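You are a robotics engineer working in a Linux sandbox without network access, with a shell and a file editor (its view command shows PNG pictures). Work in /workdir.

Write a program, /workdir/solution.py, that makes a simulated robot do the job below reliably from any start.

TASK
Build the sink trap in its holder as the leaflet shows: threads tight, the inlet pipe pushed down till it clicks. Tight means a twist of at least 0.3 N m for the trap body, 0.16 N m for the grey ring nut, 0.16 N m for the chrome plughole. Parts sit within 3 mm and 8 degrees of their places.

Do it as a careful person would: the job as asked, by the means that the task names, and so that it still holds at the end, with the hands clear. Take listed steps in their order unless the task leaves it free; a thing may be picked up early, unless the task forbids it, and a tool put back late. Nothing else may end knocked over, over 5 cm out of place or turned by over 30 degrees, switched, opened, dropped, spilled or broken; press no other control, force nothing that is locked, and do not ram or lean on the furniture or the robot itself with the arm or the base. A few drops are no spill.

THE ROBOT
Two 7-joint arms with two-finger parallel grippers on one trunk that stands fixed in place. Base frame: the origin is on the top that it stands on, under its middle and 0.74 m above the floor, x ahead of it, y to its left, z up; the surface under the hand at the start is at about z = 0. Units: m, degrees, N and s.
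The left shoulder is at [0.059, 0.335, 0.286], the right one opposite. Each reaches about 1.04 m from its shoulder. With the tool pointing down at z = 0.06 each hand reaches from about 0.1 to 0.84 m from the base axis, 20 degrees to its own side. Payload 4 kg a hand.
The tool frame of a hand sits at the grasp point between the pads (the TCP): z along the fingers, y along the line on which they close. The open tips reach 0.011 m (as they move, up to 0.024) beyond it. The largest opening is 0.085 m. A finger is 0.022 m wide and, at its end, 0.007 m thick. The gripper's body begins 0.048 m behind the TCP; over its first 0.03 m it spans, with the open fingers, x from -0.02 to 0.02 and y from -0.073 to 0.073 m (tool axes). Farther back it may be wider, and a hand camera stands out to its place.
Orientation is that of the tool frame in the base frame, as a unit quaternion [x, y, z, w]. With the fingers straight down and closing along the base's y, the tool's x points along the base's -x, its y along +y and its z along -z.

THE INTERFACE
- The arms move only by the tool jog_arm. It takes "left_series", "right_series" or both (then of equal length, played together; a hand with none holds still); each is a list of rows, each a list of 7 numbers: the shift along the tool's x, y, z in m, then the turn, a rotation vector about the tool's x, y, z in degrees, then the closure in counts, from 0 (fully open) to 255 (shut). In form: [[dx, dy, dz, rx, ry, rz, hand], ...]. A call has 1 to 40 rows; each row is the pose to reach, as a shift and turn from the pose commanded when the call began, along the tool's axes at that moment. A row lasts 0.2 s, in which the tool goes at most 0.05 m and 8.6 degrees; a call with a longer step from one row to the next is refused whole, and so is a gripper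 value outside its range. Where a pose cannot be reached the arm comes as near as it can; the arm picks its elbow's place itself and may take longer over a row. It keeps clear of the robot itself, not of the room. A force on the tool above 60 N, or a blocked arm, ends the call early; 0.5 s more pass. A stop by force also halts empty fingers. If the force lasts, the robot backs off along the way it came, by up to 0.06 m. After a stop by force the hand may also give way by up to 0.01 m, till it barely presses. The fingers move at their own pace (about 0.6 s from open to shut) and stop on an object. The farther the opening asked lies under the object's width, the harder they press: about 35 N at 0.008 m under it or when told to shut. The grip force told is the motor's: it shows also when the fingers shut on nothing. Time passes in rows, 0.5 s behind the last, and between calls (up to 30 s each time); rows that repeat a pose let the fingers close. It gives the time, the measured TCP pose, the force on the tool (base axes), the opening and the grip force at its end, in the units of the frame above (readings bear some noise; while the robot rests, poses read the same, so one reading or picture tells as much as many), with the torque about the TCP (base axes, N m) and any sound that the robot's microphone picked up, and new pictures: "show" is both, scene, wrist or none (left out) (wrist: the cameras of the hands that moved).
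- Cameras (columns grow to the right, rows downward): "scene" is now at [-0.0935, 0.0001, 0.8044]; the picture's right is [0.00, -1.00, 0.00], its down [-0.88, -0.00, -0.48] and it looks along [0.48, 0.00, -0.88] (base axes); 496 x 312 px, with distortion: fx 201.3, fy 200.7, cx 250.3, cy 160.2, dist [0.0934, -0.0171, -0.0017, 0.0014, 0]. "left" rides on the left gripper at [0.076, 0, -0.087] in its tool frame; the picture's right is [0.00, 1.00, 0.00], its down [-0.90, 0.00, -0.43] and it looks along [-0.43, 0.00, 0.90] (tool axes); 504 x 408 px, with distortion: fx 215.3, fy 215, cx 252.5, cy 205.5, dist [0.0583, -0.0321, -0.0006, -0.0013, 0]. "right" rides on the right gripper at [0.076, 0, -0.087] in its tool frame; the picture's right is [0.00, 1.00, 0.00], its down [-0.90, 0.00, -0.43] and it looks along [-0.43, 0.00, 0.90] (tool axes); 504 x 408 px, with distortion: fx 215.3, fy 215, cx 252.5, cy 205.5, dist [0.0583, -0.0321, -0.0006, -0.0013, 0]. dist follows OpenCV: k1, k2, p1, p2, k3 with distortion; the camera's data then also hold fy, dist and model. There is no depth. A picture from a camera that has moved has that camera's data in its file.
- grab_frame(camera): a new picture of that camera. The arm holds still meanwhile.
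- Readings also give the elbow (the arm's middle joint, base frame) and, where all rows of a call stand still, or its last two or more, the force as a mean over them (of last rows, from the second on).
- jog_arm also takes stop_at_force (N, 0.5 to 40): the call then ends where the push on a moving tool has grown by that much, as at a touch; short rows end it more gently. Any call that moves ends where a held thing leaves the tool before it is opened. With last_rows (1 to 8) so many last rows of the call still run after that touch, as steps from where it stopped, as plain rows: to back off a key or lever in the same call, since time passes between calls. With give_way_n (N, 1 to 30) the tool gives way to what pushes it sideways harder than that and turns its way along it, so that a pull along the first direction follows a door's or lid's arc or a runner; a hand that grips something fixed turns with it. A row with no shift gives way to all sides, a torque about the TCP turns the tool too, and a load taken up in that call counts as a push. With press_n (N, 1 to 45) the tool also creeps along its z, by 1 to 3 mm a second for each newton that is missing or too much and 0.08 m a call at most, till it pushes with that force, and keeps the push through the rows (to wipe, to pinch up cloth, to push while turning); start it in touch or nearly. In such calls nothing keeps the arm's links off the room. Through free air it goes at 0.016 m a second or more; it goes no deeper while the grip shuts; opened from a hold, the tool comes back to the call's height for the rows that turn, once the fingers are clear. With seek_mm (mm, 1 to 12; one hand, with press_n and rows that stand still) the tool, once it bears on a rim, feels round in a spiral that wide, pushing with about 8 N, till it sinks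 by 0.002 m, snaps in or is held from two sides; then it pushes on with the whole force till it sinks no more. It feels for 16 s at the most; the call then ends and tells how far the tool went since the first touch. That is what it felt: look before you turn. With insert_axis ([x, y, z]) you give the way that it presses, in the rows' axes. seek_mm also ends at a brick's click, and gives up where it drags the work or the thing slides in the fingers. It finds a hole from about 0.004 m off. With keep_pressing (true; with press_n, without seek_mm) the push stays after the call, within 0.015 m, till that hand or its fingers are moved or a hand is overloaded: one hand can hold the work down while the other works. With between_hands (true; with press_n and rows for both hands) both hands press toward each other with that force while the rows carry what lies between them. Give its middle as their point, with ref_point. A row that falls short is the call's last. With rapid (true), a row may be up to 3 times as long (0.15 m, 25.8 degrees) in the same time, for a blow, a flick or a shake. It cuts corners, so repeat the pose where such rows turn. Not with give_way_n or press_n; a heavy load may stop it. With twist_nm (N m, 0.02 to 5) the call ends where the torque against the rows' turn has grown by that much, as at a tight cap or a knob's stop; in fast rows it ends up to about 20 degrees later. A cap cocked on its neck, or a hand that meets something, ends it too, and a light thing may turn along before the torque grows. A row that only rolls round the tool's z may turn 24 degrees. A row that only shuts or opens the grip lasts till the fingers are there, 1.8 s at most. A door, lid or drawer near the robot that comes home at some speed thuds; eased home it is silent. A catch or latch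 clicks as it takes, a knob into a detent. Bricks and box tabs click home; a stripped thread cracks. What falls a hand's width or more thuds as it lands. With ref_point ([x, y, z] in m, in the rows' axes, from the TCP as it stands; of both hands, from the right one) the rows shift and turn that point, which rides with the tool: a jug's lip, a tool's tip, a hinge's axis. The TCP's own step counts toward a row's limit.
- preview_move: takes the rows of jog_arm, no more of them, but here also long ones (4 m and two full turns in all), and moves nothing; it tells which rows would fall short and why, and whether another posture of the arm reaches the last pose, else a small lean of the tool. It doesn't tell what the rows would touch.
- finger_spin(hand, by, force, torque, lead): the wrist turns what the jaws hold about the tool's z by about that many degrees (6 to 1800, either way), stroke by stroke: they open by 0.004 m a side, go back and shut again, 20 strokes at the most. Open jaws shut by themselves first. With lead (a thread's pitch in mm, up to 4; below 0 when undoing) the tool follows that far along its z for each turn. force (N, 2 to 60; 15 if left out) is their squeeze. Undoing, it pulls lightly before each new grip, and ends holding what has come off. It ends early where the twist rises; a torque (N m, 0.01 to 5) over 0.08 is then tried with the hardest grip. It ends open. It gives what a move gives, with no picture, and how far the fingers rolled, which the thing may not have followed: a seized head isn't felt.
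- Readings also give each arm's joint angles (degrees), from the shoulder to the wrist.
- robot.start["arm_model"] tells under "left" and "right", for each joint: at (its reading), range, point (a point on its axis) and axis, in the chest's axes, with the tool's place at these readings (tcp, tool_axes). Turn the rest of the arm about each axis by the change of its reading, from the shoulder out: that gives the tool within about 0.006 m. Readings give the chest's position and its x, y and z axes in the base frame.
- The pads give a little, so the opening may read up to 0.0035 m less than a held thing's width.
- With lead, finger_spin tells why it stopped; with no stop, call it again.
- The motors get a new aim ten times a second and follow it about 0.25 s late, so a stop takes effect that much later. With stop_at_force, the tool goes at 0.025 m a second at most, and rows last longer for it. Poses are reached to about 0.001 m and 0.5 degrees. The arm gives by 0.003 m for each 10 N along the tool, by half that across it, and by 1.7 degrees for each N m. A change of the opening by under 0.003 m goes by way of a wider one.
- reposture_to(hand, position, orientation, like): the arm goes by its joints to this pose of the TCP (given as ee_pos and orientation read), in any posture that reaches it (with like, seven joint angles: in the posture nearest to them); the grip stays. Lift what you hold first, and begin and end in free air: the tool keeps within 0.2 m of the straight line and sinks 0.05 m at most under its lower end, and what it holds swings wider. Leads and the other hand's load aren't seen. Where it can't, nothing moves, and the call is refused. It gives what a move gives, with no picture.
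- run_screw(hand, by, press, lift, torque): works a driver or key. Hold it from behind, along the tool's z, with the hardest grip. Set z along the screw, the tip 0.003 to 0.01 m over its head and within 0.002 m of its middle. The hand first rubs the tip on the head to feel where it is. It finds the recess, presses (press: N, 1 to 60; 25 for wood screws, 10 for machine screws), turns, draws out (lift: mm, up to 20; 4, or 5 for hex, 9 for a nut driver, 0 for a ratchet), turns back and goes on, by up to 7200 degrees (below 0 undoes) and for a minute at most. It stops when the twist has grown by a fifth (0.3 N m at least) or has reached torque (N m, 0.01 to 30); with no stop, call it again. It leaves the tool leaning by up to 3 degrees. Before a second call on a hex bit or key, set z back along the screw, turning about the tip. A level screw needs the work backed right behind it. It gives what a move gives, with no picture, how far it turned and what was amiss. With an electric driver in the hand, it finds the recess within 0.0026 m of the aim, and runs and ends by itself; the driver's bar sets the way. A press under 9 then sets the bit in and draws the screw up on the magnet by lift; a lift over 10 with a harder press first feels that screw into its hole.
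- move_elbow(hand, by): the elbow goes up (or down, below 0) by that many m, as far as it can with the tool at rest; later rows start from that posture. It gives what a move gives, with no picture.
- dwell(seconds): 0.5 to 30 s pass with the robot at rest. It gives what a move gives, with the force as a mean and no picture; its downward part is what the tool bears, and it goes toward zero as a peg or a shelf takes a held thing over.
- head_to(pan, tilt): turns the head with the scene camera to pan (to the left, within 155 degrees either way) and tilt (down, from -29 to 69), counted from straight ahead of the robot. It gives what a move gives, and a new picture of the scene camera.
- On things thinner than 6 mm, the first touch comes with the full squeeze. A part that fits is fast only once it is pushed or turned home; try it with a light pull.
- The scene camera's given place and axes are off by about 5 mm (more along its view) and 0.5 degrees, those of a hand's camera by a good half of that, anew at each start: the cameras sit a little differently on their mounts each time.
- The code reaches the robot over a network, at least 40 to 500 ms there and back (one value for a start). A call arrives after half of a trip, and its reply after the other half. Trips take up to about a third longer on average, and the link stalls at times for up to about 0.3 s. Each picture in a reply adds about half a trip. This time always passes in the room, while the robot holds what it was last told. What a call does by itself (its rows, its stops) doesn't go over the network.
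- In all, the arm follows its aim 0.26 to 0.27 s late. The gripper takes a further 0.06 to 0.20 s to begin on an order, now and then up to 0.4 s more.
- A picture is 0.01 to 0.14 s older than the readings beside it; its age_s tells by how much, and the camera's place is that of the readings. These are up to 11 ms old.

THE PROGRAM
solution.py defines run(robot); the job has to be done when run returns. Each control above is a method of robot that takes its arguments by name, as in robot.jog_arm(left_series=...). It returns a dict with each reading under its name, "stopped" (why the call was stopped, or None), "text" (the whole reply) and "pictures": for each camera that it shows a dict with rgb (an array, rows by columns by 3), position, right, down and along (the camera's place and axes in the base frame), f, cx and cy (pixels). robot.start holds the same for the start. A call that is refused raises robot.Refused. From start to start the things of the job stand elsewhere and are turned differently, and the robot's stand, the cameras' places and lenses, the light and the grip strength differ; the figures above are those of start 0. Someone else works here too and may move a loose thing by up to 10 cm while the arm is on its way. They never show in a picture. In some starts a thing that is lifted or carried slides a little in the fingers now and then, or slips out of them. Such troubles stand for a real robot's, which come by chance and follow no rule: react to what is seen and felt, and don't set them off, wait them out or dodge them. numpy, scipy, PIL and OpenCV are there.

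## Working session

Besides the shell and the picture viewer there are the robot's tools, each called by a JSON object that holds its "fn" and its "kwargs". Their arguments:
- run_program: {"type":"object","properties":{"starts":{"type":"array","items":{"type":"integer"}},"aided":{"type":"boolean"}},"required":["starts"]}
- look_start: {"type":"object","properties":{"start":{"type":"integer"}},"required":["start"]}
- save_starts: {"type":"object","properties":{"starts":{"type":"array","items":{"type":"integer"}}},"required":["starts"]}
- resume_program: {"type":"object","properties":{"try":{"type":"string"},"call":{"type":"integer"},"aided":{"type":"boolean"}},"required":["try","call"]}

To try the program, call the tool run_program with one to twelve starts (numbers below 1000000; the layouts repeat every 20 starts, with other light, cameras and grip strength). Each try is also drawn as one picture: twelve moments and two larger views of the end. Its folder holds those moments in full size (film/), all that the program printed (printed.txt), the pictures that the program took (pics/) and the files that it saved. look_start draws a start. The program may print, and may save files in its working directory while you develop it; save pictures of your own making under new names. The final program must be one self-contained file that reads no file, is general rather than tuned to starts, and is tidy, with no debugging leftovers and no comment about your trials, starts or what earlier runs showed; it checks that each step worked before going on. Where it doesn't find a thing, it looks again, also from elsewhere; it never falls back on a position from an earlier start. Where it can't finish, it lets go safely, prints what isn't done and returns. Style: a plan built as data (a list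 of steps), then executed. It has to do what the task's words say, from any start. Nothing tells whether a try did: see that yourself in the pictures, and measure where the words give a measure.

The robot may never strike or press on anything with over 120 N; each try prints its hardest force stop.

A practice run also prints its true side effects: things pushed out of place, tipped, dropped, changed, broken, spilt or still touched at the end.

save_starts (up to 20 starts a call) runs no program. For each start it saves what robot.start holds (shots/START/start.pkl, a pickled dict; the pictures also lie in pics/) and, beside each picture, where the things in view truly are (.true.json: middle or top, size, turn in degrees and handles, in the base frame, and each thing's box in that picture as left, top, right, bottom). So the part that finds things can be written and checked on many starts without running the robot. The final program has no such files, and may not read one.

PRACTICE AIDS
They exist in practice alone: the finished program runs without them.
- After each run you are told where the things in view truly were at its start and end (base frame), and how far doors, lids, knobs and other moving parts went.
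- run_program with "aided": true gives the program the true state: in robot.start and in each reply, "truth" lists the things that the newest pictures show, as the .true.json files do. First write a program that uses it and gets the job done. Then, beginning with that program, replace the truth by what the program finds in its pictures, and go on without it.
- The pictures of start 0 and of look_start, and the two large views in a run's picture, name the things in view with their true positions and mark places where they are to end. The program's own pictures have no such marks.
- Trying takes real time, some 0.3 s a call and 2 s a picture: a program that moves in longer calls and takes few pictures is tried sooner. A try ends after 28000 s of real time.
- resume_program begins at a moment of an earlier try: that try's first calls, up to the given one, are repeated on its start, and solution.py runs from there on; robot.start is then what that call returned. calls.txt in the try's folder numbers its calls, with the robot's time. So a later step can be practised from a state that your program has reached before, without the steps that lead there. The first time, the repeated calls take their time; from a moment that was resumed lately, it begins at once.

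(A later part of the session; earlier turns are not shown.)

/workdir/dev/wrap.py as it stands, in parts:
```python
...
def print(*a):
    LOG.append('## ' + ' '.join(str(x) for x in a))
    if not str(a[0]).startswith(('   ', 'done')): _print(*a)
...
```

View /workdir/runs/029_start22/film.png

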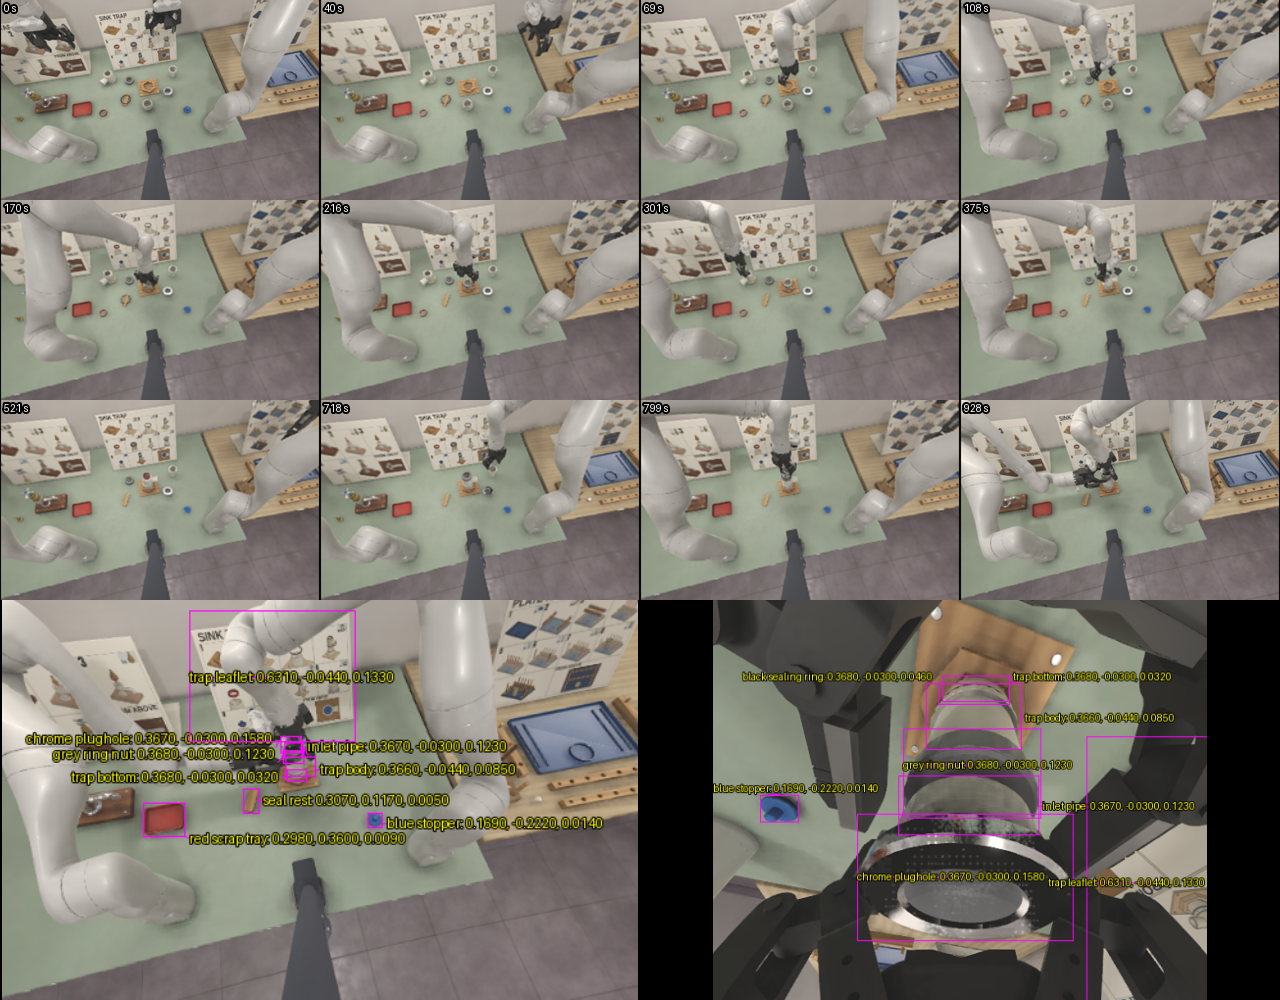

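```bash
cd /workdir; cat > dev/times.py <<'E'
import sys,re,collections
T=collections.Counter(); N=collections.Counter(); last=0
for l in open(sys.argv[1]):
    m=re.match(r'\d+ (\S+) [lr] t([\d.]+)',l)
    if not m: continue
    c=m.group(1).split('/'); c=[x for x in c if x not in('move','lay','screw','click','screw_into_pipe','set_in')]
    k='/'.join(c[-2:]); t=float(m.group(2)); T[k]+=t-last; N[k]+=1; last=t
for k,v in T.most_common(24): print(k,round(v),N[k],round(v/N[k],1))
E
python3 dev/times.py runs/029_start20/log.txt; grep -A8 "^152 " runs/029_start20/log.txt | cut -c1-120; ls -la --time-style=full-iso runs/029_start20/pics | awk '{print $7,$9}' | grep png | sed -n '1~6p' | cut -c1-8,19-
```

```text
run_down/regrip 110 34 3.2
run_down/turn 91 19 4.8
tighten 85 52 1.6
park/travel 51 14 3.7
release/set_fingers 49 33 1.5
finish/inspect 44 16 2.7
travel/rise 37 14 2.7
carry 35 9 3.9
approach/travel 34 11 3.1
seat/lower 33 10 3.3
regrip/set_fingers 30 22 1.4
survey/measure_holder 26 12 2.2
pick/settle 23 21 1.1
pick/approach 21 9 2.3
pick 19 9 2.1
settle 18 19 1.0
overview/travel 17 6 2.8
pick/set_fingers 14 9 1.6
inspect/set_fingers 14 16 0.9
use/park 13 6 2.2
measure_holder/travel 12 3 4.1
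tighten/regrip 12 5 2.3
measure_holder/set_fingers 10 12 0.8
inspect/rise 8 8 1.0
152 screw/run_down/regrip/release/set_fingers l t246.7 p[0.3678, -0.0299, 0.1292] y40.5 z[-0.1  0.1] F[0.1, 0.7, 0.8] T[
153 screw/run_down/regrip l t251.7 p[0.3688, -0.029, 0.1284] y-160.7 z[0.1 0.1] F[-0.7, 1.1, -1.3] T[0.04, -0.04, 0.03] 
154 screw/run_down/regrip l t253.1 p[0.3687, -0.0302, 0.1294] y-139.5 z[ 0.1 -0.1] F[-0.5, 1.0, -0.5] T[0.02, 0.03, 0.02
155 screw/run_down/regrip/set_fingers l t254.6 p[0.3682, -0.0301, 0.1304] y-139.5 z[ 0.1 -0.1] F[0.3, -1.4, 0.5] T[0.03,
156 screw/run_down/turn l t259.8 p[0.3677, -0.0298, 0.1293] y40.7 z[-0.1  0.2] F[-1.5, 0.4, 3.5] T[0.21, 0.23, 0.06] g0.
##    stroke 539 [ 0.3677 -0.0298  0.1293] [-1.5  0.4  3.5] [0.21 0.23 0.06] None
157 screw/run_down/regrip/release/set_fingers l t261.5 p[0.3678, -0.0298, 0.1292] y40.7 z[-0.1  0.3] F[-0.2, -0.2, 0.2] 
158 screw/run_down/regrip l t266.5 p[0.3692, -0.0295, 0.128] y-154.3 z[0.1 0. ] F[0.8, -0.5, -0.1] T[0.0, 0.02, 0.01] g0
159 screw/run_down/regrip l t267.7 p[0.3685, -0.0304, 0.1278] y-139.4 z[ 0.2 -0.2] F[0.1, -0.2, -0.2] T[-0.03, 0.02, 0.0
00:00:00 000_left.png
00:00:00 028_right.png
00:00:00 050_right.png
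00:00:00 080_left.png
00:00:00 105_left.png
00:00:00 136_left.png
00:00:00 167_left.png
00:00:00 253_right.png
00:00:00 284_left.png
00:00:00 370_left.png
00:00:00 399_left.png
00:00:00 517_right.png
```

```bash
cd /workdir; ls; ls src dev runs; wc -l src/*.py; cat build.sh; cat src/00_head.py src/05_shapes.py
```

```text
__pycache__
build.sh
dev
pics
runs
shots
solution.py
src
start0
tab.py
dev:
c1.py
cal1.py
cal2.py
cal3.py
data.py
det1.py
e1.py
e10.py
e11.py
e12.py
e13.py
e14.py
e15.py
e2.py
e3.py
e4.py
e5.py
e6.py
e7.py
e8.py
e9.py
hex.py
k1.py
k2.py
kin.py
lib0.py
lib1.py
prof.py
prof2.py
q1.py
q2.py
rec.py
s1.py
s2.py
s3.py
show.py
sum.sh
times.py
tune.py
util.py
vis.py
wrap.py
zoom.py

runs:
002_start1
003_start0
004_start0
005_start0
006_start0
007_start0
008_start0
009_start0
010_start0
011_start0
012_start0
013_start0
014_start0
015_start0
016_start0
017_start0
018_start0
019_start0
020_start0
021_start25
021_start31
022_start28
023_start20
023_start21
023_start22
023_start23
023_start24
023_start25
023_start26
023_start27
023_start28
023_start29
024_start28
025_start20
026_start21
026_start22
026_start30
027_start20
028_start20
029_start20
029_start21
029_start22

src:
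00_head.py
05_shapes.py
10_vision.py
20_motion.py
25_table.py
30_job.py
   37 src/00_head.py
  110 src/05_shapes.py
  267 src/10_vision.py
  202 src/20_motion.py
   59 src/25_table.py
  484 src/30_job.py
 1159 total
#!/bin/bash
# build.sh [dev]
cd /workdir
if [ "$1" = dev ]; then cat src/*.py dev/wrap.py > solution.py; else cat src/*.py > solution.py; fi
python3 -m py_compile solution.py && wc -l solution.py
import itertools
import math
from dataclasses import dataclass

import cv2
import numpy as np
from scipy.spatial.transform import Rotation

UP = np.array([0.0, 0.0, 1.0])


class Trouble(Exception):
    """A step cannot be completed."""


def wrap(angle, period=360.0):
    return (angle + period / 2) % period - period / 2


def heading(angle):
    return np.array([math.cos(math.radians(angle)), math.sin(math.radians(angle)), 0.0])


def bearing(vector):
    return math.degrees(math.atan2(vector[1], vector[0]))


def turn_matrix(rotation_vector):
    return cv2.Rodrigues(np.asarray(rotation_vector, float))[0]


def yaw_matrix(angle):
    return turn_matrix(UP * math.radians(angle))


def at_height(point, z):
    return np.array([point[0], point[1], z])


# ---------------------------------------------------------------- shapes


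def circle(radius, z, corners=36):
    angles = np.arange(corners) * 2 * np.pi / corners
    return np.c_[radius * np.cos(angles), radius * np.sin(angles), np.full(corners, z)]


def turned(*profile):
    """The convex piece through circles given as (radius, height)."""
    return np.vstack([circle(radius, z) for radius, z in profile])


def bore(*profile):
    """The opening that is seen through circles given as (radius, height)."""
    return tuple(circle(radius, z) for radius, z in profile)


def block(low, high):
    return np.array([[x, y, z] for x in (low[0], high[0]) for y in (low[1], high[1]) for z in (low[2], high[2])])


def spout(*profile):
    """A turned piece along x, at the height of the trap body's outlet."""
    return turned(*profile)[:, [2, 0, 1]] + [0, 0, 0.035]


@dataclass(frozen=True, eq=False)
class Shape:
    """A thing as the cameras see it, standing on its foot at the origin."""
    name: str
    paint: str
    pieces: tuple  # convex pieces that make up its outline
    marks: tuple = ()  # round edges seen from above: its opening, screw heads
    period: float = 0.0  # it looks the same after a turn by this angle; 0 for a round thing

    @property
    def height(self):
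        return max(piece[:, 2].max() for piece in self.pieces)

    @property
    def radius(self):
        """Of its round pieces."""
        return max(piece[:, 0].max() for piece in self.pieces if np.allclose(piece[:, :2].mean(axis=0), 0))


HOLDER = Shape("holder", "wood", (block((-0.0546, -0.0616, 0), (0.0546, 0.0616, 0.006)),),
               marks=tuple((circle(0.0033, 0.007) + [x, y, 0],) for x in (-0.045, 0.045) for y in (-0.052, 0.052)), period=180)
REST = Shape("ring's rest", "wood", (block((-0.038, -0.012, 0), (0.038, 0.012, 0.010)),), period=180)
BOTTOM = Shape("trap bottom", "white",
               (np.vstack([circle(0.0284, 0, 6), circle(0.0288, 0.016, 6)]),
                turned((0.028, 0.015), (0.029, 0.017), (0.0291, 0.038)),
                turned((0.0252, 0.038), (0.0252, 0.0505), (0.0233, 0.0524))),
               marks=(bore((0.0214, 0.052)),), period=60)
RING = Shape("black sealing ring", "black", (turned((0.0292, 0.0005), (0.0299, 0.002), (0.0292, 0.0037)),),
             marks=(bore((0.026, 0.001), (0.0258, 0.003)),))
BODY = Shape("trap body", "white",
             (turned((0.0298, 0), (0.03, 0.013)), turned((0.0271, 0.013), (0.0271, 0.0645)),
              turned((0.0241, 0.064), (0.024, 0.07), (0.0236, 0.072)),
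              spout((0.016, 0.02), (0.016, 0.048)), spout((0.0182, 0.0485), (0.018, 0.0583))),
             marks=(bore((0.0209, 0.0716)),), period=360)
SEAL = Shape("red seal", "red", (turned((0.0195, 0), (0.0201, 0.005), (0.0201, 0.0107)),),
             marks=(bore((0.0173, 0.0106), (0.0176, 0)),))
NUT = Shape("grey ring nut", "grey", (turned((0.0285, 0), (0.029, 0.016), (0.0275, 0.018)),),
            marks=(bore((0.0178, 0.0176), (0.0167, 0.016)),))
PIPE = Shape("inlet pipe", "white",
             (turned((0.0158, 0), (0.0165, 0.05)), turned((0.02, 0.05), (0.0244, 0.0533), (0.0246, 0.0722))),
             marks=(bore((0.0205, 0.071)),))
PLUGHOLE = Shape("chrome plughole", "chrome",
                 (turned((0.018, 0), (0.019, 0.02)), turned((0.029, 0.02), (0.0288, 0.025), (0.028, 0.0274))),
                 marks=(bore((0.017, 0.0263)),))
STOPPER = Shape("blue stopper", "blue",
                (turned((0.0145, 0), (0.016, 0.009)), turned((0.0203, 0.009), (0.021, 0.012)),
                 turned((0.007, 0.012), (0.0067, 0.027))))
PARTS = (BOTTOM, RING, BODY, SEAL, NUT, PIPE, PLUGHOLE, STOPPER)


@dataclass
class Pose:
    """Where a thing's foot is, and how the thing is turned."""
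    foot: np.ndarray
    axes: np.ndarray
    score: float = 0.0

    @property
    def yaw(self):
        return bearing(self.axes[:, 0])

    @property
    def tilt(self):
        return math.degrees(math.acos(min(1.0, self.axes[2, 2])))

    def apply(self, points):
        return points @ self.axes.T + self.foot

    def carrying(self, other):
        """The pose of something whose pose is given in this one's frame."""
        return Pose(self.apply(other.foot), self.axes @ other.axes, other.score)

    def inverse(self):
        return Pose(-self.foot @ self.axes, self.axes.T)

    def nudged(self, change):
        return Pose(self.foot + change[:3], turn_matrix(change[3:]) @ self.axes)


def upright(foot, yaw=0.0):
    return Pose(np.array(foot, float), yaw_matrix(yaw))
```

```bash
cd /workdir; cat src/10_vision.py
```

```text
# ---------------------------------------------------------------- seeing

MOUNT_PLAY = np.array([0.003, 0.003, 0.005, 0.005, 0.005, 0.005])
ON_TABLE = np.array([0.01, 0.01, 0.0, 0.0, 0.0, 0.2])
WORK_AREA = np.array([[-0.1, -0.56], [0.62, 0.5]])


def ramp(values, zero, one):
    return np.clip((values - zero) / (one - zero), 0, 1)


def sample(image, pixels):
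    """The image's values at an array of pixel places."""
    flat = pixels.reshape(-1, 2).astype(np.float32)
    padded = np.vstack([flat, np.zeros((-len(flat) % 1024, 2), np.float32)]).reshape(-1, 1024, 2)
    values = cv2.remap(image, padded, None, cv2.INTER_LINEAR)
    return values.reshape(-1, *image.shape[2:])[:len(flat)].reshape(*pixels.shape[:-1], *image.shape[2:])


def hand_pieces(gap):
    """Convex pieces of the gripper in the tool frame."""
    half, tip = gap / 2, tip_length(gap)
    pieces = [block((-0.02, -0.04, -0.07), (0.022, 0.04, -0.05))]
    for side in (1, -1):
        pad = block((-0.012, half, tip - 0.04), (0.012, half + 0.009, tip + 0.001))
        knuckle = block((-0.016, half + 0.002, tip - 0.045), (0.016, half + 0.026, tip - 0.036))
        root = block((-0.02, 0.008, -0.072), (0.02, 0.075, -0.068))
        pieces += [pad * [1, side, 1], np.vstack([knuckle, root]) * [1, side, 1]]
    return pieces


class View:
    """One picture: where points appear in it, and what colour it shows there."""

    def __init__(self, picture, mount=None, hand=()):
        self.origin = np.array(picture["position"], float)
        self.axes = np.array([picture["right"], picture["down"], picture["along"]], float)
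        self.focus = np.array([picture["f"], picture.get("fy", picture["f"])])
        self.centre = np.array([picture["cx"], picture["cy"]])
        self.lens = picture.get("dist", [0.0] * 5)
        self.mount = np.zeros(6) if mount is None else mount
        rgb = cv2.GaussianBlur(picture["rgb"].astype(np.float32), (0, 0), 0.6)
        self.clear = np.zeros(rgb.shape[:2], np.float32)
        self.clear[2:-2, 2:-2] = 1
        for piece in hand:
            cv2.fillConvexPoly(self.clear, cv2.convexHull(self.project(piece).round().astype(np.int32)), 0)
        self.read_colours(rgb)

    def read_colours(self, rgb):
        """Colours are judged against the green mat, which takes out light and colour cast."""
        red, green, blue = np.moveaxis(np.log(rgb + 6), 2, 0)
        tones = np.dstack([(red + green + blue) / 3, green - (red + blue) / 2, red - blue])
        seen = tones[::3, ::3][self.clear[::3, ::3] > 0]
        seen = seen[(np.abs(seen[:, 2]) < 0.35) & (seen[:, 0] > np.percentile(seen[:, 0], 15))]
        mat = np.median(seen[seen[:, 1] > np.percentile(seen[:, 1], 85) - 0.03], axis=0)
        light, greenness, warmth = np.moveaxis(tones - mat, 2, 0)
        foreign = ramp(greenness, -0.02, -0.065)
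        neutral = foreign * ramp(np.abs(warmth), 0.4, 0.25) * ramp(greenness, -0.3, -0.2)
        self.paints = {
            "mat": (1 - foreign) * ramp(np.abs(warmth), 0.3, 0.15),
            "white": neutral, "grey": neutral, "chrome": neutral,
            "red": ramp(greenness, -0.1, -0.27) * ramp(warmth, 0.1, 0.3),
            "blue": ramp(warmth, -0.25, -0.8),
            "black": ramp(light, -0.3, -0.8) * ramp(np.abs(warmth), 0.7, 0.4),
            "wood": ramp(warmth, 0.2, 0.45) * ramp(greenness, -0.25, -0.15),
        }
        self.light = light
        level = math.exp(mat[0])
        self.contrast = np.dstack([rgb.mean(axis=2), 2.5 * (rgb[..., 1] - (rgb[..., 0] + rgb[..., 2]) / 2),
                                   0.8 * (rgb[..., 0] - rgb[..., 2])]).astype(np.float32) / level

    def project(self, points, mount=None):
        mount = self.mount if mount is None else mount
        local = (points - self.origin) @ self.axes.T @ turn_matrix(mount[3:]) - mount[:3]
        x, y = np.moveaxis(np.clip(local[..., :2] / np.maximum(local[..., 2:], 1e-3), -1.6, 1.6), -1, 0)
        k1, k2, p1, p2 = self.lens[:4]
        square = x * x + y * y
        swell = 1 + np.minimum(square, 2.5) * (k1 + k2 * np.minimum(square, 2.5))
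        bent = np.stack([x * swell + 2 * p1 * x * y + p2 * (square + 2 * x * x),
                         y * swell + p1 * (square + 2 * y * y) + 2 * p2 * x * y], axis=-1)
        return bent * self.focus + self.centre

    def pixel_size(self, point):
        return max(0.02, (point - self.origin) @ self.axes[2]) / self.focus[0]


def depth_inside(pixels, corners):
    """How far pixels lie inside a convex polygon; negative outside."""
    edges = np.roll(corners, -1, axis=0) - corners
    edges = edges / np.maximum(np.linalg.norm(edges, axis=1), 1e-6)[:, None]
    offsets = pixels[:, None] - corners
    return (edges[:, 0] * offsets[..., 1] - edges[:, 1] * offsets[..., 0]).min(axis=1)


def border(pieces, pose, view, hole=False):
    """Points and outward normals along the border of what convex pieces cover in the picture,
    or of the hole that is seen through all of them."""
    flats = [view.project(pose.apply(piece)).astype(np.float32) for piece in pieces]
    orders = [cv2.convexHull(flat, returnPoints=False)[:, 0] for flat in flats]
    spacing = max(2.0, max(np.ptp(flat, axis=0).max() for flat in flats) / 40)
    points, normals = [], []
    for piece, flat, order in zip(pieces, flats, orders):
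        loop = np.r_[order, order[0]]
        sides = np.diff(flat[loop], axis=0)
        lengths = np.maximum(np.linalg.norm(sides, axis=1), 1e-6)
        ends = np.r_[0, np.cumsum(lengths)]
        along = np.arange(spacing / 2, ends[-1], spacing)
        side = np.searchsorted(ends, along) - 1
        share = ((along - ends[side]) / lengths[side])[:, None]
        here = piece[loop[side]] * (1 - share) + piece[loop[side + 1]] * share
        outward = sides[side][:, ::-1] * [1, -1] / lengths[side, None]
        pixels = view.project(pose.apply(here)) + (0 if hole else outward)
        shown = np.ones(len(here), bool)
        for other, other_order in zip(flats, orders):
            if other is not flat:
                shown &= (depth_inside(pixels, other[other_order]) > 0) == hole
        points.append(here[shown])
        normals.append(-outward[shown] if hole else outward[shown])
    return np.vstack(points), np.vstack(normals)


def outline(shape, pose, view):
    """Points on a thing's visible edges in its own frame, their outward normals in the picture,
    and which of them belong to marks."""
    borders = [border(shape.pieces, pose, view)] + [border(mark, pose, view, hole=True) for mark in shape.marks]
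    points, normals = (np.vstack(column) for column in zip(*borders))
    return points, normals, np.arange(len(points)) >= len(borders[0][0])


def find_edges(view, pixels, normals, spread, paint=None):
    """How far along each normal the likeliest edge lies, and how distinct it is (0 to 1).

    With paint, only edges where that paint ends count.
    """
    steps = np.arange(-math.ceil(2.5 * spread) - 1.5, math.ceil(2.5 * spread) + 1.6, 0.5)
    places = pixels[:, None] + normals[:, None] * steps[:, None]
    if paint:
        profile = sample(view.paints[paint], places)
        slope = 0.3 * np.maximum(profile[:, :-2] - profile[:, 2:], 0) + 1e-6
    else:
        profile = sample(view.contrast, places)
        slope = np.linalg.norm(profile[:, 2:] - profile[:, :-2], axis=2)
    slope = slope * (sample(view.clear, places)[:, 1:-1] > 0.99)
    steps = steps[1:-1]
    before, middle, after = slope[:, :-2], slope[:, 1:-1], slope[:, 2:]
    peaks = (middle >= before) & (middle > after) & (before > 0) & (after > 0)
    merit = peaks * np.sqrt(np.minimum(middle, 0.15)) * np.exp(-0.5 * (steps[1:-1] / spread) ** 2)
    best = np.arange(len(pixels)), merit.argmax(axis=1)
    bend = np.minimum(before[best] - 2 * middle[best] + after[best], -1e-9)
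    offsets = steps[1:-1][best[1]] + 0.25 * np.clip((before[best] - after[best]) / bend, -1, 1)
    return offsets, peaks[best] * ramp(middle[best], 0.015, 0.06)


def refine(shape, pose, views, freedom, spreads=(3, 2, 1.5, 1, 1), mount=None):
    """Moves a pose until the thing's edges lie on the edges in the views.

    freedom: how far each of the three shifts and three turns may plausibly go (0 holds it).
    With mount, the views' common camera mount is adjusted too, in place.
    The score is the share of the outline that has an edge under it.
    """
    scale = np.r_[freedom, np.zeros(6) if mount is None else MOUNT_PLAY]
    moved = np.zeros(12)
    for spread in spreads:
        rows, misses, weights, seen = [], [], [], 0
        for view in views:
            points, normals, _ = outline(shape, pose, view)
            pixels = view.project(pose.apply(points))
            seen += sample(view.clear, pixels).sum()
            offsets, strength = find_edges(view, pixels, normals, spread, shape.paint if spread > 2 else None)
            slopes = np.zeros((len(points), 12))
            for index in np.flatnonzero(scale):
                change = np.eye(12)[index] * scale[index] * 0.01
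                shifted = view.project(pose.nudged(change[:6]).apply(points), view.mount + change[6:])
                slopes[:, index] = np.sum((shifted - pixels) * normals, axis=1) * 100
            rows.append(slopes)
            misses.append(offsets)
            weights.append(strength)
        rows, misses, weights = np.vstack(rows), np.concatenate(misses), np.concatenate(weights)
        step = np.zeros(12)
        for tolerance in (spread, 0.7 * spread, 0.5 * spread, 0.5 * spread):
            trust = weights / (1 + ((misses - rows @ step) / tolerance) ** 2) ** 2
            step = np.linalg.solve(rows.T @ (rows * trust[:, None]) + np.eye(12), rows.T @ (trust * misses) - moved)
        moved += step
        pose = pose.nudged((step * scale)[:6])
        if mount is not None:
            mount += (step * scale)[6:]
    pose.score = float(np.sum(weights * (np.abs(misses - rows @ step) < 1.0)) / max(seen, 20))
    return pose


def floor_grid(area, cell):
    return np.dstack(np.meshgrid(*(np.arange(low, high, cell) for low, high in area.T), [0.0], indexing="ij"))


def likely_places(shape, views, area, level, count):
    """Places where the views show a patch of a thing's paint as wide as the thing's top."""
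    points = np.vstack([piece for piece in shape.pieces if np.allclose(piece[:, :2].mean(axis=0), 0)])
    points = points[points[:, 2] > 0.35 * shape.height]
    radii = np.linalg.norm(points[:, :2], axis=1)
    radius, height = min(radii.max(), 0.055), points[radii > radii.max() - 1e-4, 2].max()
    cell, margin = (0.008, 0.028) if shape is HOLDER else (0.0035, 0.008)
    reach = math.ceil((radius + margin) / cell) * cell
    distance = np.linalg.norm(floor_grid(np.array([[-reach] * 2, [reach + 1e-6] * 2]), cell), axis=2)
    inside = (distance < radius) & (distance > radius - (0.004 if shape is RING else margin))
    outside = (distance > radius + 0.002) & (distance < radius + margin)
    kernels = [(ring / ring.sum()).astype(np.float32) for ring in (inside, outside)]
    grid = floor_grid(area + [[-reach], [reach]], cell) + UP * (level + height)
    total, weight = np.zeros(grid.shape[:2]), np.full(grid.shape[:2], 0.05)
    for view in views:
        pixels = view.project(grid)
        clear = sample(view.clear, pixels)
        both = np.dstack([clear, sample(view.paints[shape.paint], pixels) * clear])
        inner, outer = (cv2.filter2D(both, -1, kernel) for kernel in kernels)
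        usable = np.minimum(inner[..., 0], outer[..., 0]) > 0.5
        total += usable * (inner[..., 1] / (inner[..., 0] + 1e-3) - outer[..., 1] / (outer[..., 0] + 1e-3))
        weight += usable
    merit = (total / weight).astype(np.float32)
    merit[np.any((grid[..., :2] < area[0]) | (grid[..., :2] > area[1]), axis=2)] = 0
    peaks = np.argwhere((merit == cv2.dilate(merit, np.ones((11, 11)))) & (merit > 0.12))
    return [at_height(grid[i, j], level) for i, j in sorted(peaks, key=lambda peak: -merit[tuple(peak)])[:count]]


def paint_match(shape, pose, views, shifts):
    """For each shift of the pose, how well the thing's paint ends at its outline (up to 1)."""
    total, weight = np.zeros(len(shifts)), np.full(len(shifts), 0.1)
    for view in views:
        points, normals, marks = outline(shape, pose, view)
        pixels = view.project(pose.apply(points[~marks]))
        moves = view.project(pose.foot + shifts) - view.project(pose.foot)
        depth = normals[~marks] * max(1.0, 0.002 / view.pixel_size(pose.foot))
        inner, outer = pixels - depth + moves[:, None], pixels + depth + moves[:, None]
        clear = sample(view.clear, inner) * sample(view.clear, outer)
        paint = view.paints[shape.paint]
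        total += np.mean(clear * (sample(paint, inner) - sample(paint, outer)), axis=1)
        weight += clear.mean(axis=1)
    return total / weight


def fit_standing(shape, place, views, reach=0.008):
    """The best pose of a thing that stands near a place; scored by both paint and edges."""
    views = [view for view in views if sample(view.clear, view.project(place + circle(0.02, shape.height, 8))).sum() > 2]
    if not views:
        return upright(place)
    shifts = floor_grid(np.array([[-reach] * 2, [reach + 1e-6] * 2]), reach / 4).reshape(-1, 3)
    trials = [upright(place, yaw) for yaw in np.arange(0, shape.period or 1, 20 if shape is BODY else 7.5)]
    merits = np.array([paint_match(shape, trial, views, shifts) for trial in trials])
    turn, shift = np.unravel_index(merits.argmax(), merits.shape)
    pose = Pose(place + shifts[shift], trials[turn].axes)
    if merits.max() > 0.2:
        pose = refine(shape, pose, views, ON_TABLE * [1, 1, 1, 1, 1, shape.period > 0], (2.5, 1.5, 1, 1))
        pose.score = (1.0 if shape is HOLDER else pose.score) * float(paint_match(shape, pose, views, np.zeros((1, 3)))[0])
    return pose


def find_things(shapes, views, area=WORK_AREA, count=8):
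    """Shares out the places that show something among the things sought, the best matches first."""
    matches = [(shape, fit_standing(shape, place, views))
               for shape in shapes for level in ((0.010, 0.0) if shape is RING else (0.0,))
               for place in likely_places(shape, views, area, level, count)]
    found = {}
    for shape, pose in sorted(matches, key=lambda match: -match[1].score):
        taken = any(np.linalg.norm((pose.foot - other.foot)[:2]) < 0.035 for other in found.values())
        if pose.score > 0.25 and shape not in found and not taken:
            found[shape] = pose
    return found
```

```bash
cd /workdir; cat src/20_motion.py src/25_table.py
```

```text
# ---------------------------------------------------------------- arms

FULL_GAP = 0.085
WRIST_LENGTH = 0.309
TRAVEL_HEIGHT = 0.3


@dataclass
class Stance:
    """A pose of the tool: fingers down and turned by yaw; pitch leans their tips away from the camera."""
    position: np.ndarray
    yaw: float
    pitch: float = 0.0

    @property
    def axes(self):
        return yaw_matrix(self.yaw) @ turn_matrix([0, -math.radians(self.pitch), 0]) @ np.diag([-1.0, 1.0, -1.0])

    @property
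    def wrist(self):
        return self.position - WRIST_LENGTH * self.axes[:, 2]

    def apply(self, points):
        return points @ self.axes.T + self.position

    def at(self, height):
        return Stance(at_height(self.position, height), self.yaw, self.pitch)

    def shifted(self, shift):
        return Stance(self.position + shift, self.yaw, self.pitch)


def tip_length(gap):
    """How far the finger tips reach beyond the TCP at this opening."""
    return 0.0572 * math.sqrt(1 - ((gap / 2 - 0.0056) / 0.0572) ** 2) - 0.0327


class Link:
    """The connection to the robot, with its newest readings."""

    def __init__(self, robot):
        self.robot = robot
        self.reading = dict(robot.start)
        self.sounds = []

    def call(self, control, **arguments):
        reply = getattr(self.robot, control)(**arguments)
        self.reading.update(reply)
        if reply.get("heard"):
            self.sounds.append(str(reply["heard"]))
        return reply

    def heard(self, *words):
        return any(word in sound for sound in self.sounds for word in words)


class Arm:
    def __init__(self, link, name):
        self.link, self.name = link, name
        self.side = 1 if name == "left" else -1
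        self.shoulder = np.array([0.059, 0.335 * self.side, 0.286])
        self.aim, self.aim_axes = self.position, self.axes
        self.opening = FULL_GAP
        self.mount = np.zeros(6)

    def read(self, what):
        return np.array(self.link.reading[f"{self.name}_{what}"], float)

    @property
    def position(self):
        return self.read("ee_pos")

    @property
    def axes(self):
        return Rotation.from_quat(self.read("orientation")).as_matrix()

    @property
    def tool(self):
        return Pose(self.position, self.axes)

    @property
    def stance(self):
        """The commanded pose."""
        yaw = bearing(self.aim_axes[:, 1]) - 90
        return Stance(self.aim, yaw, math.degrees(math.atan2(self.aim_axes[:, 2] @ heading(yaw), -self.aim_axes[2, 2])))

    @property
    def gap(self):
        return float(self.read("finger_gap"))

    def stretch(self, stance):
        return np.linalg.norm(stance.wrist - self.shoulder)

    def roll(self, stance):
        """The last joint's angle in this stance with the elbow up; positive is anticlockwise."""
        return wrap(stance.yaw + 180 - bearing(stance.wrist - self.shoulder))

    def upright_at(self, position, roll):
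        return Stance(position, wrap(roll - 180 + bearing(position - self.shoulder)))

    def series(self, rows):
        closure = float(np.clip(255 * (1 - self.opening / FULL_GAP), 0, 255))
        return {f"{self.name}_series": [[float(value) for value in row] + [closure] for row in rows]}

    def jog(self, rows, **options):
        """Plays rows of shift and turn, and keeps track of the commanded pose that they count from."""
        stopped = self.link.call("jog_arm", **self.series(rows), **options)["stopped"]
        last = np.array(rows[-1], float)
        self.aim = self.aim + self.aim_axes @ last[:3]
        self.aim_axes = self.aim_axes @ turn_matrix(np.radians(last[3:]))
        shift = self.position - self.aim
        turn = Rotation.from_matrix(self.axes @ self.aim_axes.T).as_rotvec()
        lost = stopped or np.linalg.norm(turn) > 0.025
        sure = not (lost or "press_n" in options or np.linalg.norm(shift) > 0.002)
        self.aim = self.aim + shift * (min(1.0, 0.3 + 7 * np.linalg.norm(last[:3])) if sure else 1.0)
        self.aim_axes = turn_matrix(turn * (1.0 if lost else 0.25)) @ self.aim_axes
        return stopped

    def way(self, start, end, step=0.035):
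        """Stances from one to the other, curving round the shoulder and turning as the last joint allows."""
        reaches = [(stance.position - self.shoulder) * [1, 1, 0] for stance in (start, end)]
        swings, spans = [bearing(reach) for reach in reaches], np.linalg.norm(reaches, axis=1)
        allowed = self.roll(end) - self.roll(start) + swings[1] - swings[0]
        ends = np.array([[swings[0], spans[0], start.position[2], start.yaw, start.pitch],
                         [swings[1], spans[1], end.position[2],
                          start.yaw + allowed + wrap(end.yaw - start.yaw - allowed), end.pitch]])
        change = ends[1] - ends[0]
        length = np.linalg.norm(change[:3] * [math.radians(spans.max()), 1, 1])
        count = max(1, math.ceil(max(length / step, math.hypot(*change[3:]) / 7.5)))
        return [Stance(at_height(self.shoulder + span * heading(swing), z), yaw, pitch)
                for swing, span, z, yaw, pitch in np.linspace(*ends, count + 1)[1:]]

    def rows_for(self, stances):
        return [np.r_[self.aim_axes.T @ (stance.position - self.aim),
                      Rotation.from_matrix(self.aim_axes.T @ stance.axes).as_rotvec(degrees=True)]
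                for stance in stances]

    def follow(self, stances, **options):
        """Passes through the stances; gives the reason if it was stopped on the way."""
        first = self.rows_for(stances[:1])[0]
        excess = max(np.linalg.norm(first[:3]) / 0.045, np.linalg.norm(first[3:]) / 8.3)
        if excess > 1:
            self.jog(np.linspace(0, first, math.ceil(excess) + 1)[1:], **options)
        for first in range(0, len(stances), 22):
            stopped = self.jog(self.rows_for(stances[first:first + 22]), **options)
            if stopped:
                return stopped
        return None

    def move(self, stance, step=0.035, **options):
        return self.follow(self.way(self.stance, stance, step), **options)

    def settle(self, stance):
        """Moves to a stance and makes up for what is missing."""
        for _ in range(3):
            self.move(stance)
            if np.linalg.norm((self.aim - stance.position)[:2]) < 0.0003:
                return

    def rise(self, height):
        if self.aim[2] < height - 0.001:
            self.move(self.stance.at(height))

    def travel(self, stance):
        """Goes over everything on the table to above a stance."""
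        self.rise(TRAVEL_HEIGHT)
        if self.move(stance.at(max(TRAVEL_HEIGHT, stance.position[2]))):
            raise Trouble(f"the {self.name} arm was stopped on its way")

    def can_reach(self, stance):
        rows = self.rows_for(self.way(self.stance, stance))
        return "every row is in reach" in self.link.robot.preview_move(**self.series(rows))["text"]

    def park(self):
        """Goes aside, into the posture with the elbow up."""
        rest = Stance(np.array([0.25, 0.62 * self.side, 0.36]), 150 * self.side)
        if np.linalg.norm(self.position - rest.position) < 0.01:
            return
        if abs(self.read("joint angles")[6] + self.side * self.roll(self.stance)) < 60:
            self.travel(rest)
        self.rise(rest.position[2])
        posture = [-self.side * bearing(rest.position - self.shoulder), 0, 0, 90, 0, 90, -self.side * self.roll(rest)]
        self.link.call("reposture_to", hand=self.name, position=[float(value) for value in rest.position],
                       orientation=[float(value) for value in Rotation.from_matrix(rest.axes).as_quat()],
                       like=[float(angle) for angle in posture])
        self.aim, self.aim_axes = self.position, self.axes

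    def set_fingers(self, opening, rows=2):
        self.opening = min(opening, FULL_GAP)
        self.jog(np.zeros((rows, 6)))

    def look(self):
        picture = self.link.robot.grab_frame(camera=self.name)["pictures"][self.name]
        return View(picture, self.mount, [self.tool.apply(piece) for piece in hand_pieces(self.gap)])

    def look_at_fingers(self):
        """A view in the tool's own frame."""
        view = self.look()
        view.origin, view.axes = self.tool.inverse().apply(view.origin), view.axes @ self.axes
        return view


# ---------------------------------------------------------------- room on the table

MAP_CELL = 0.008


def posts(shape, pose):
    """Upright cylinders (x, y, radius, top) that take up the room of a thing."""
    if shape is HOLDER:
        local = [(x, y, 0.024, 0.008) for x in (-0.037, 0, 0.037) for y in (-0.044, 0, 0.044)] + [(0, 0, 0.047, 0.02)]
    elif shape is REST:
        local = [(x, 0, 0.013, 0.011) for x in np.linspace(-0.028, 0.028, 5)]
    else:
        local = [(0, 0, shape.radius, shape.height)] + [(0.043, 0, 0.023, 0.054)] * (shape is BODY)
    local = np.array(local, float)
    return np.c_[pose.apply(local[:, :3] * [1, 1, 0])[:, :2], local[:, 2], local[:, 3] + pose.foot[2]]


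def map_clutter(views, known):
    """Posts wherever no view shows bare mat and no known thing stands; taller the farther from bare mat."""
    grid = floor_grid(WORK_AREA + [[-0.08], [0.08]], MAP_CELL)
    bare = np.zeros(grid.shape[:2], bool)
    for view in views:
        pixels = view.project(grid)
        bare |= sample(view.paints["mat"], pixels) * sample(view.clear, pixels) > 0.7
    for x, y, radius, top in known:
        bare |= np.hypot(grid[..., 0] - x, grid[..., 1] - y) < radius + 0.008 + 0.3 * top
    depth = cv2.distanceTransform((~bare).astype(np.uint8), cv2.DIST_L2, 3)[~bare] * MAP_CELL
    return np.c_[grid[~bare][:, :2], np.full(len(depth), MAP_CELL / 2), np.minimum(2 * depth + 0.004, 0.27)]


def near(obstacles, place, reach):
    return obstacles[np.linalg.norm(obstacles[:, :2] - place[:2], axis=1) - obstacles[:, 2] < reach]


def gaps(points, obstacles):
    """How far each point is beside, and how far above, each obstacle."""
    beside = np.linalg.norm(points[:, None, :2] - obstacles[:, :2], axis=2) - obstacles[:, 2]
    return beside, points[:, 2:] - obstacles[:, 3]


def clearance(points, obstacles):
    return np.maximum(*gaps(points, obstacles)).min(initial=1.0)


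def lift_needed(points, obstacles, margin):
    beside, above = gaps(points, obstacles)
    return (margin - above[beside < margin]).max(initial=0.0)


def hand_points(gap):
    """Points on the fingers, the gripper's body and the camera, in the tool frame."""
    half, tip = gap / 2, tip_length(gap)
    profile = [(0.011, half, tip), (0.011, half + 0.008, tip), (0.011, half + 0.012, tip - 0.02),
               (0.014, half + 0.024, tip - 0.038), (0.02, half + 0.03, -0.048), (0.02, 0.02, -0.048),
               (0.04, 0.03, -0.08)]
    points = [(x * across, y * side, z) for x, y, z in profile for across in (-1, 0, 1) for side in (-1, 1)]
    return np.array(points + [(x, y, z) for x, z in ((0.055, -0.075), (0.1, -0.07)) for y in (-0.025, 0, 0.025)])
```

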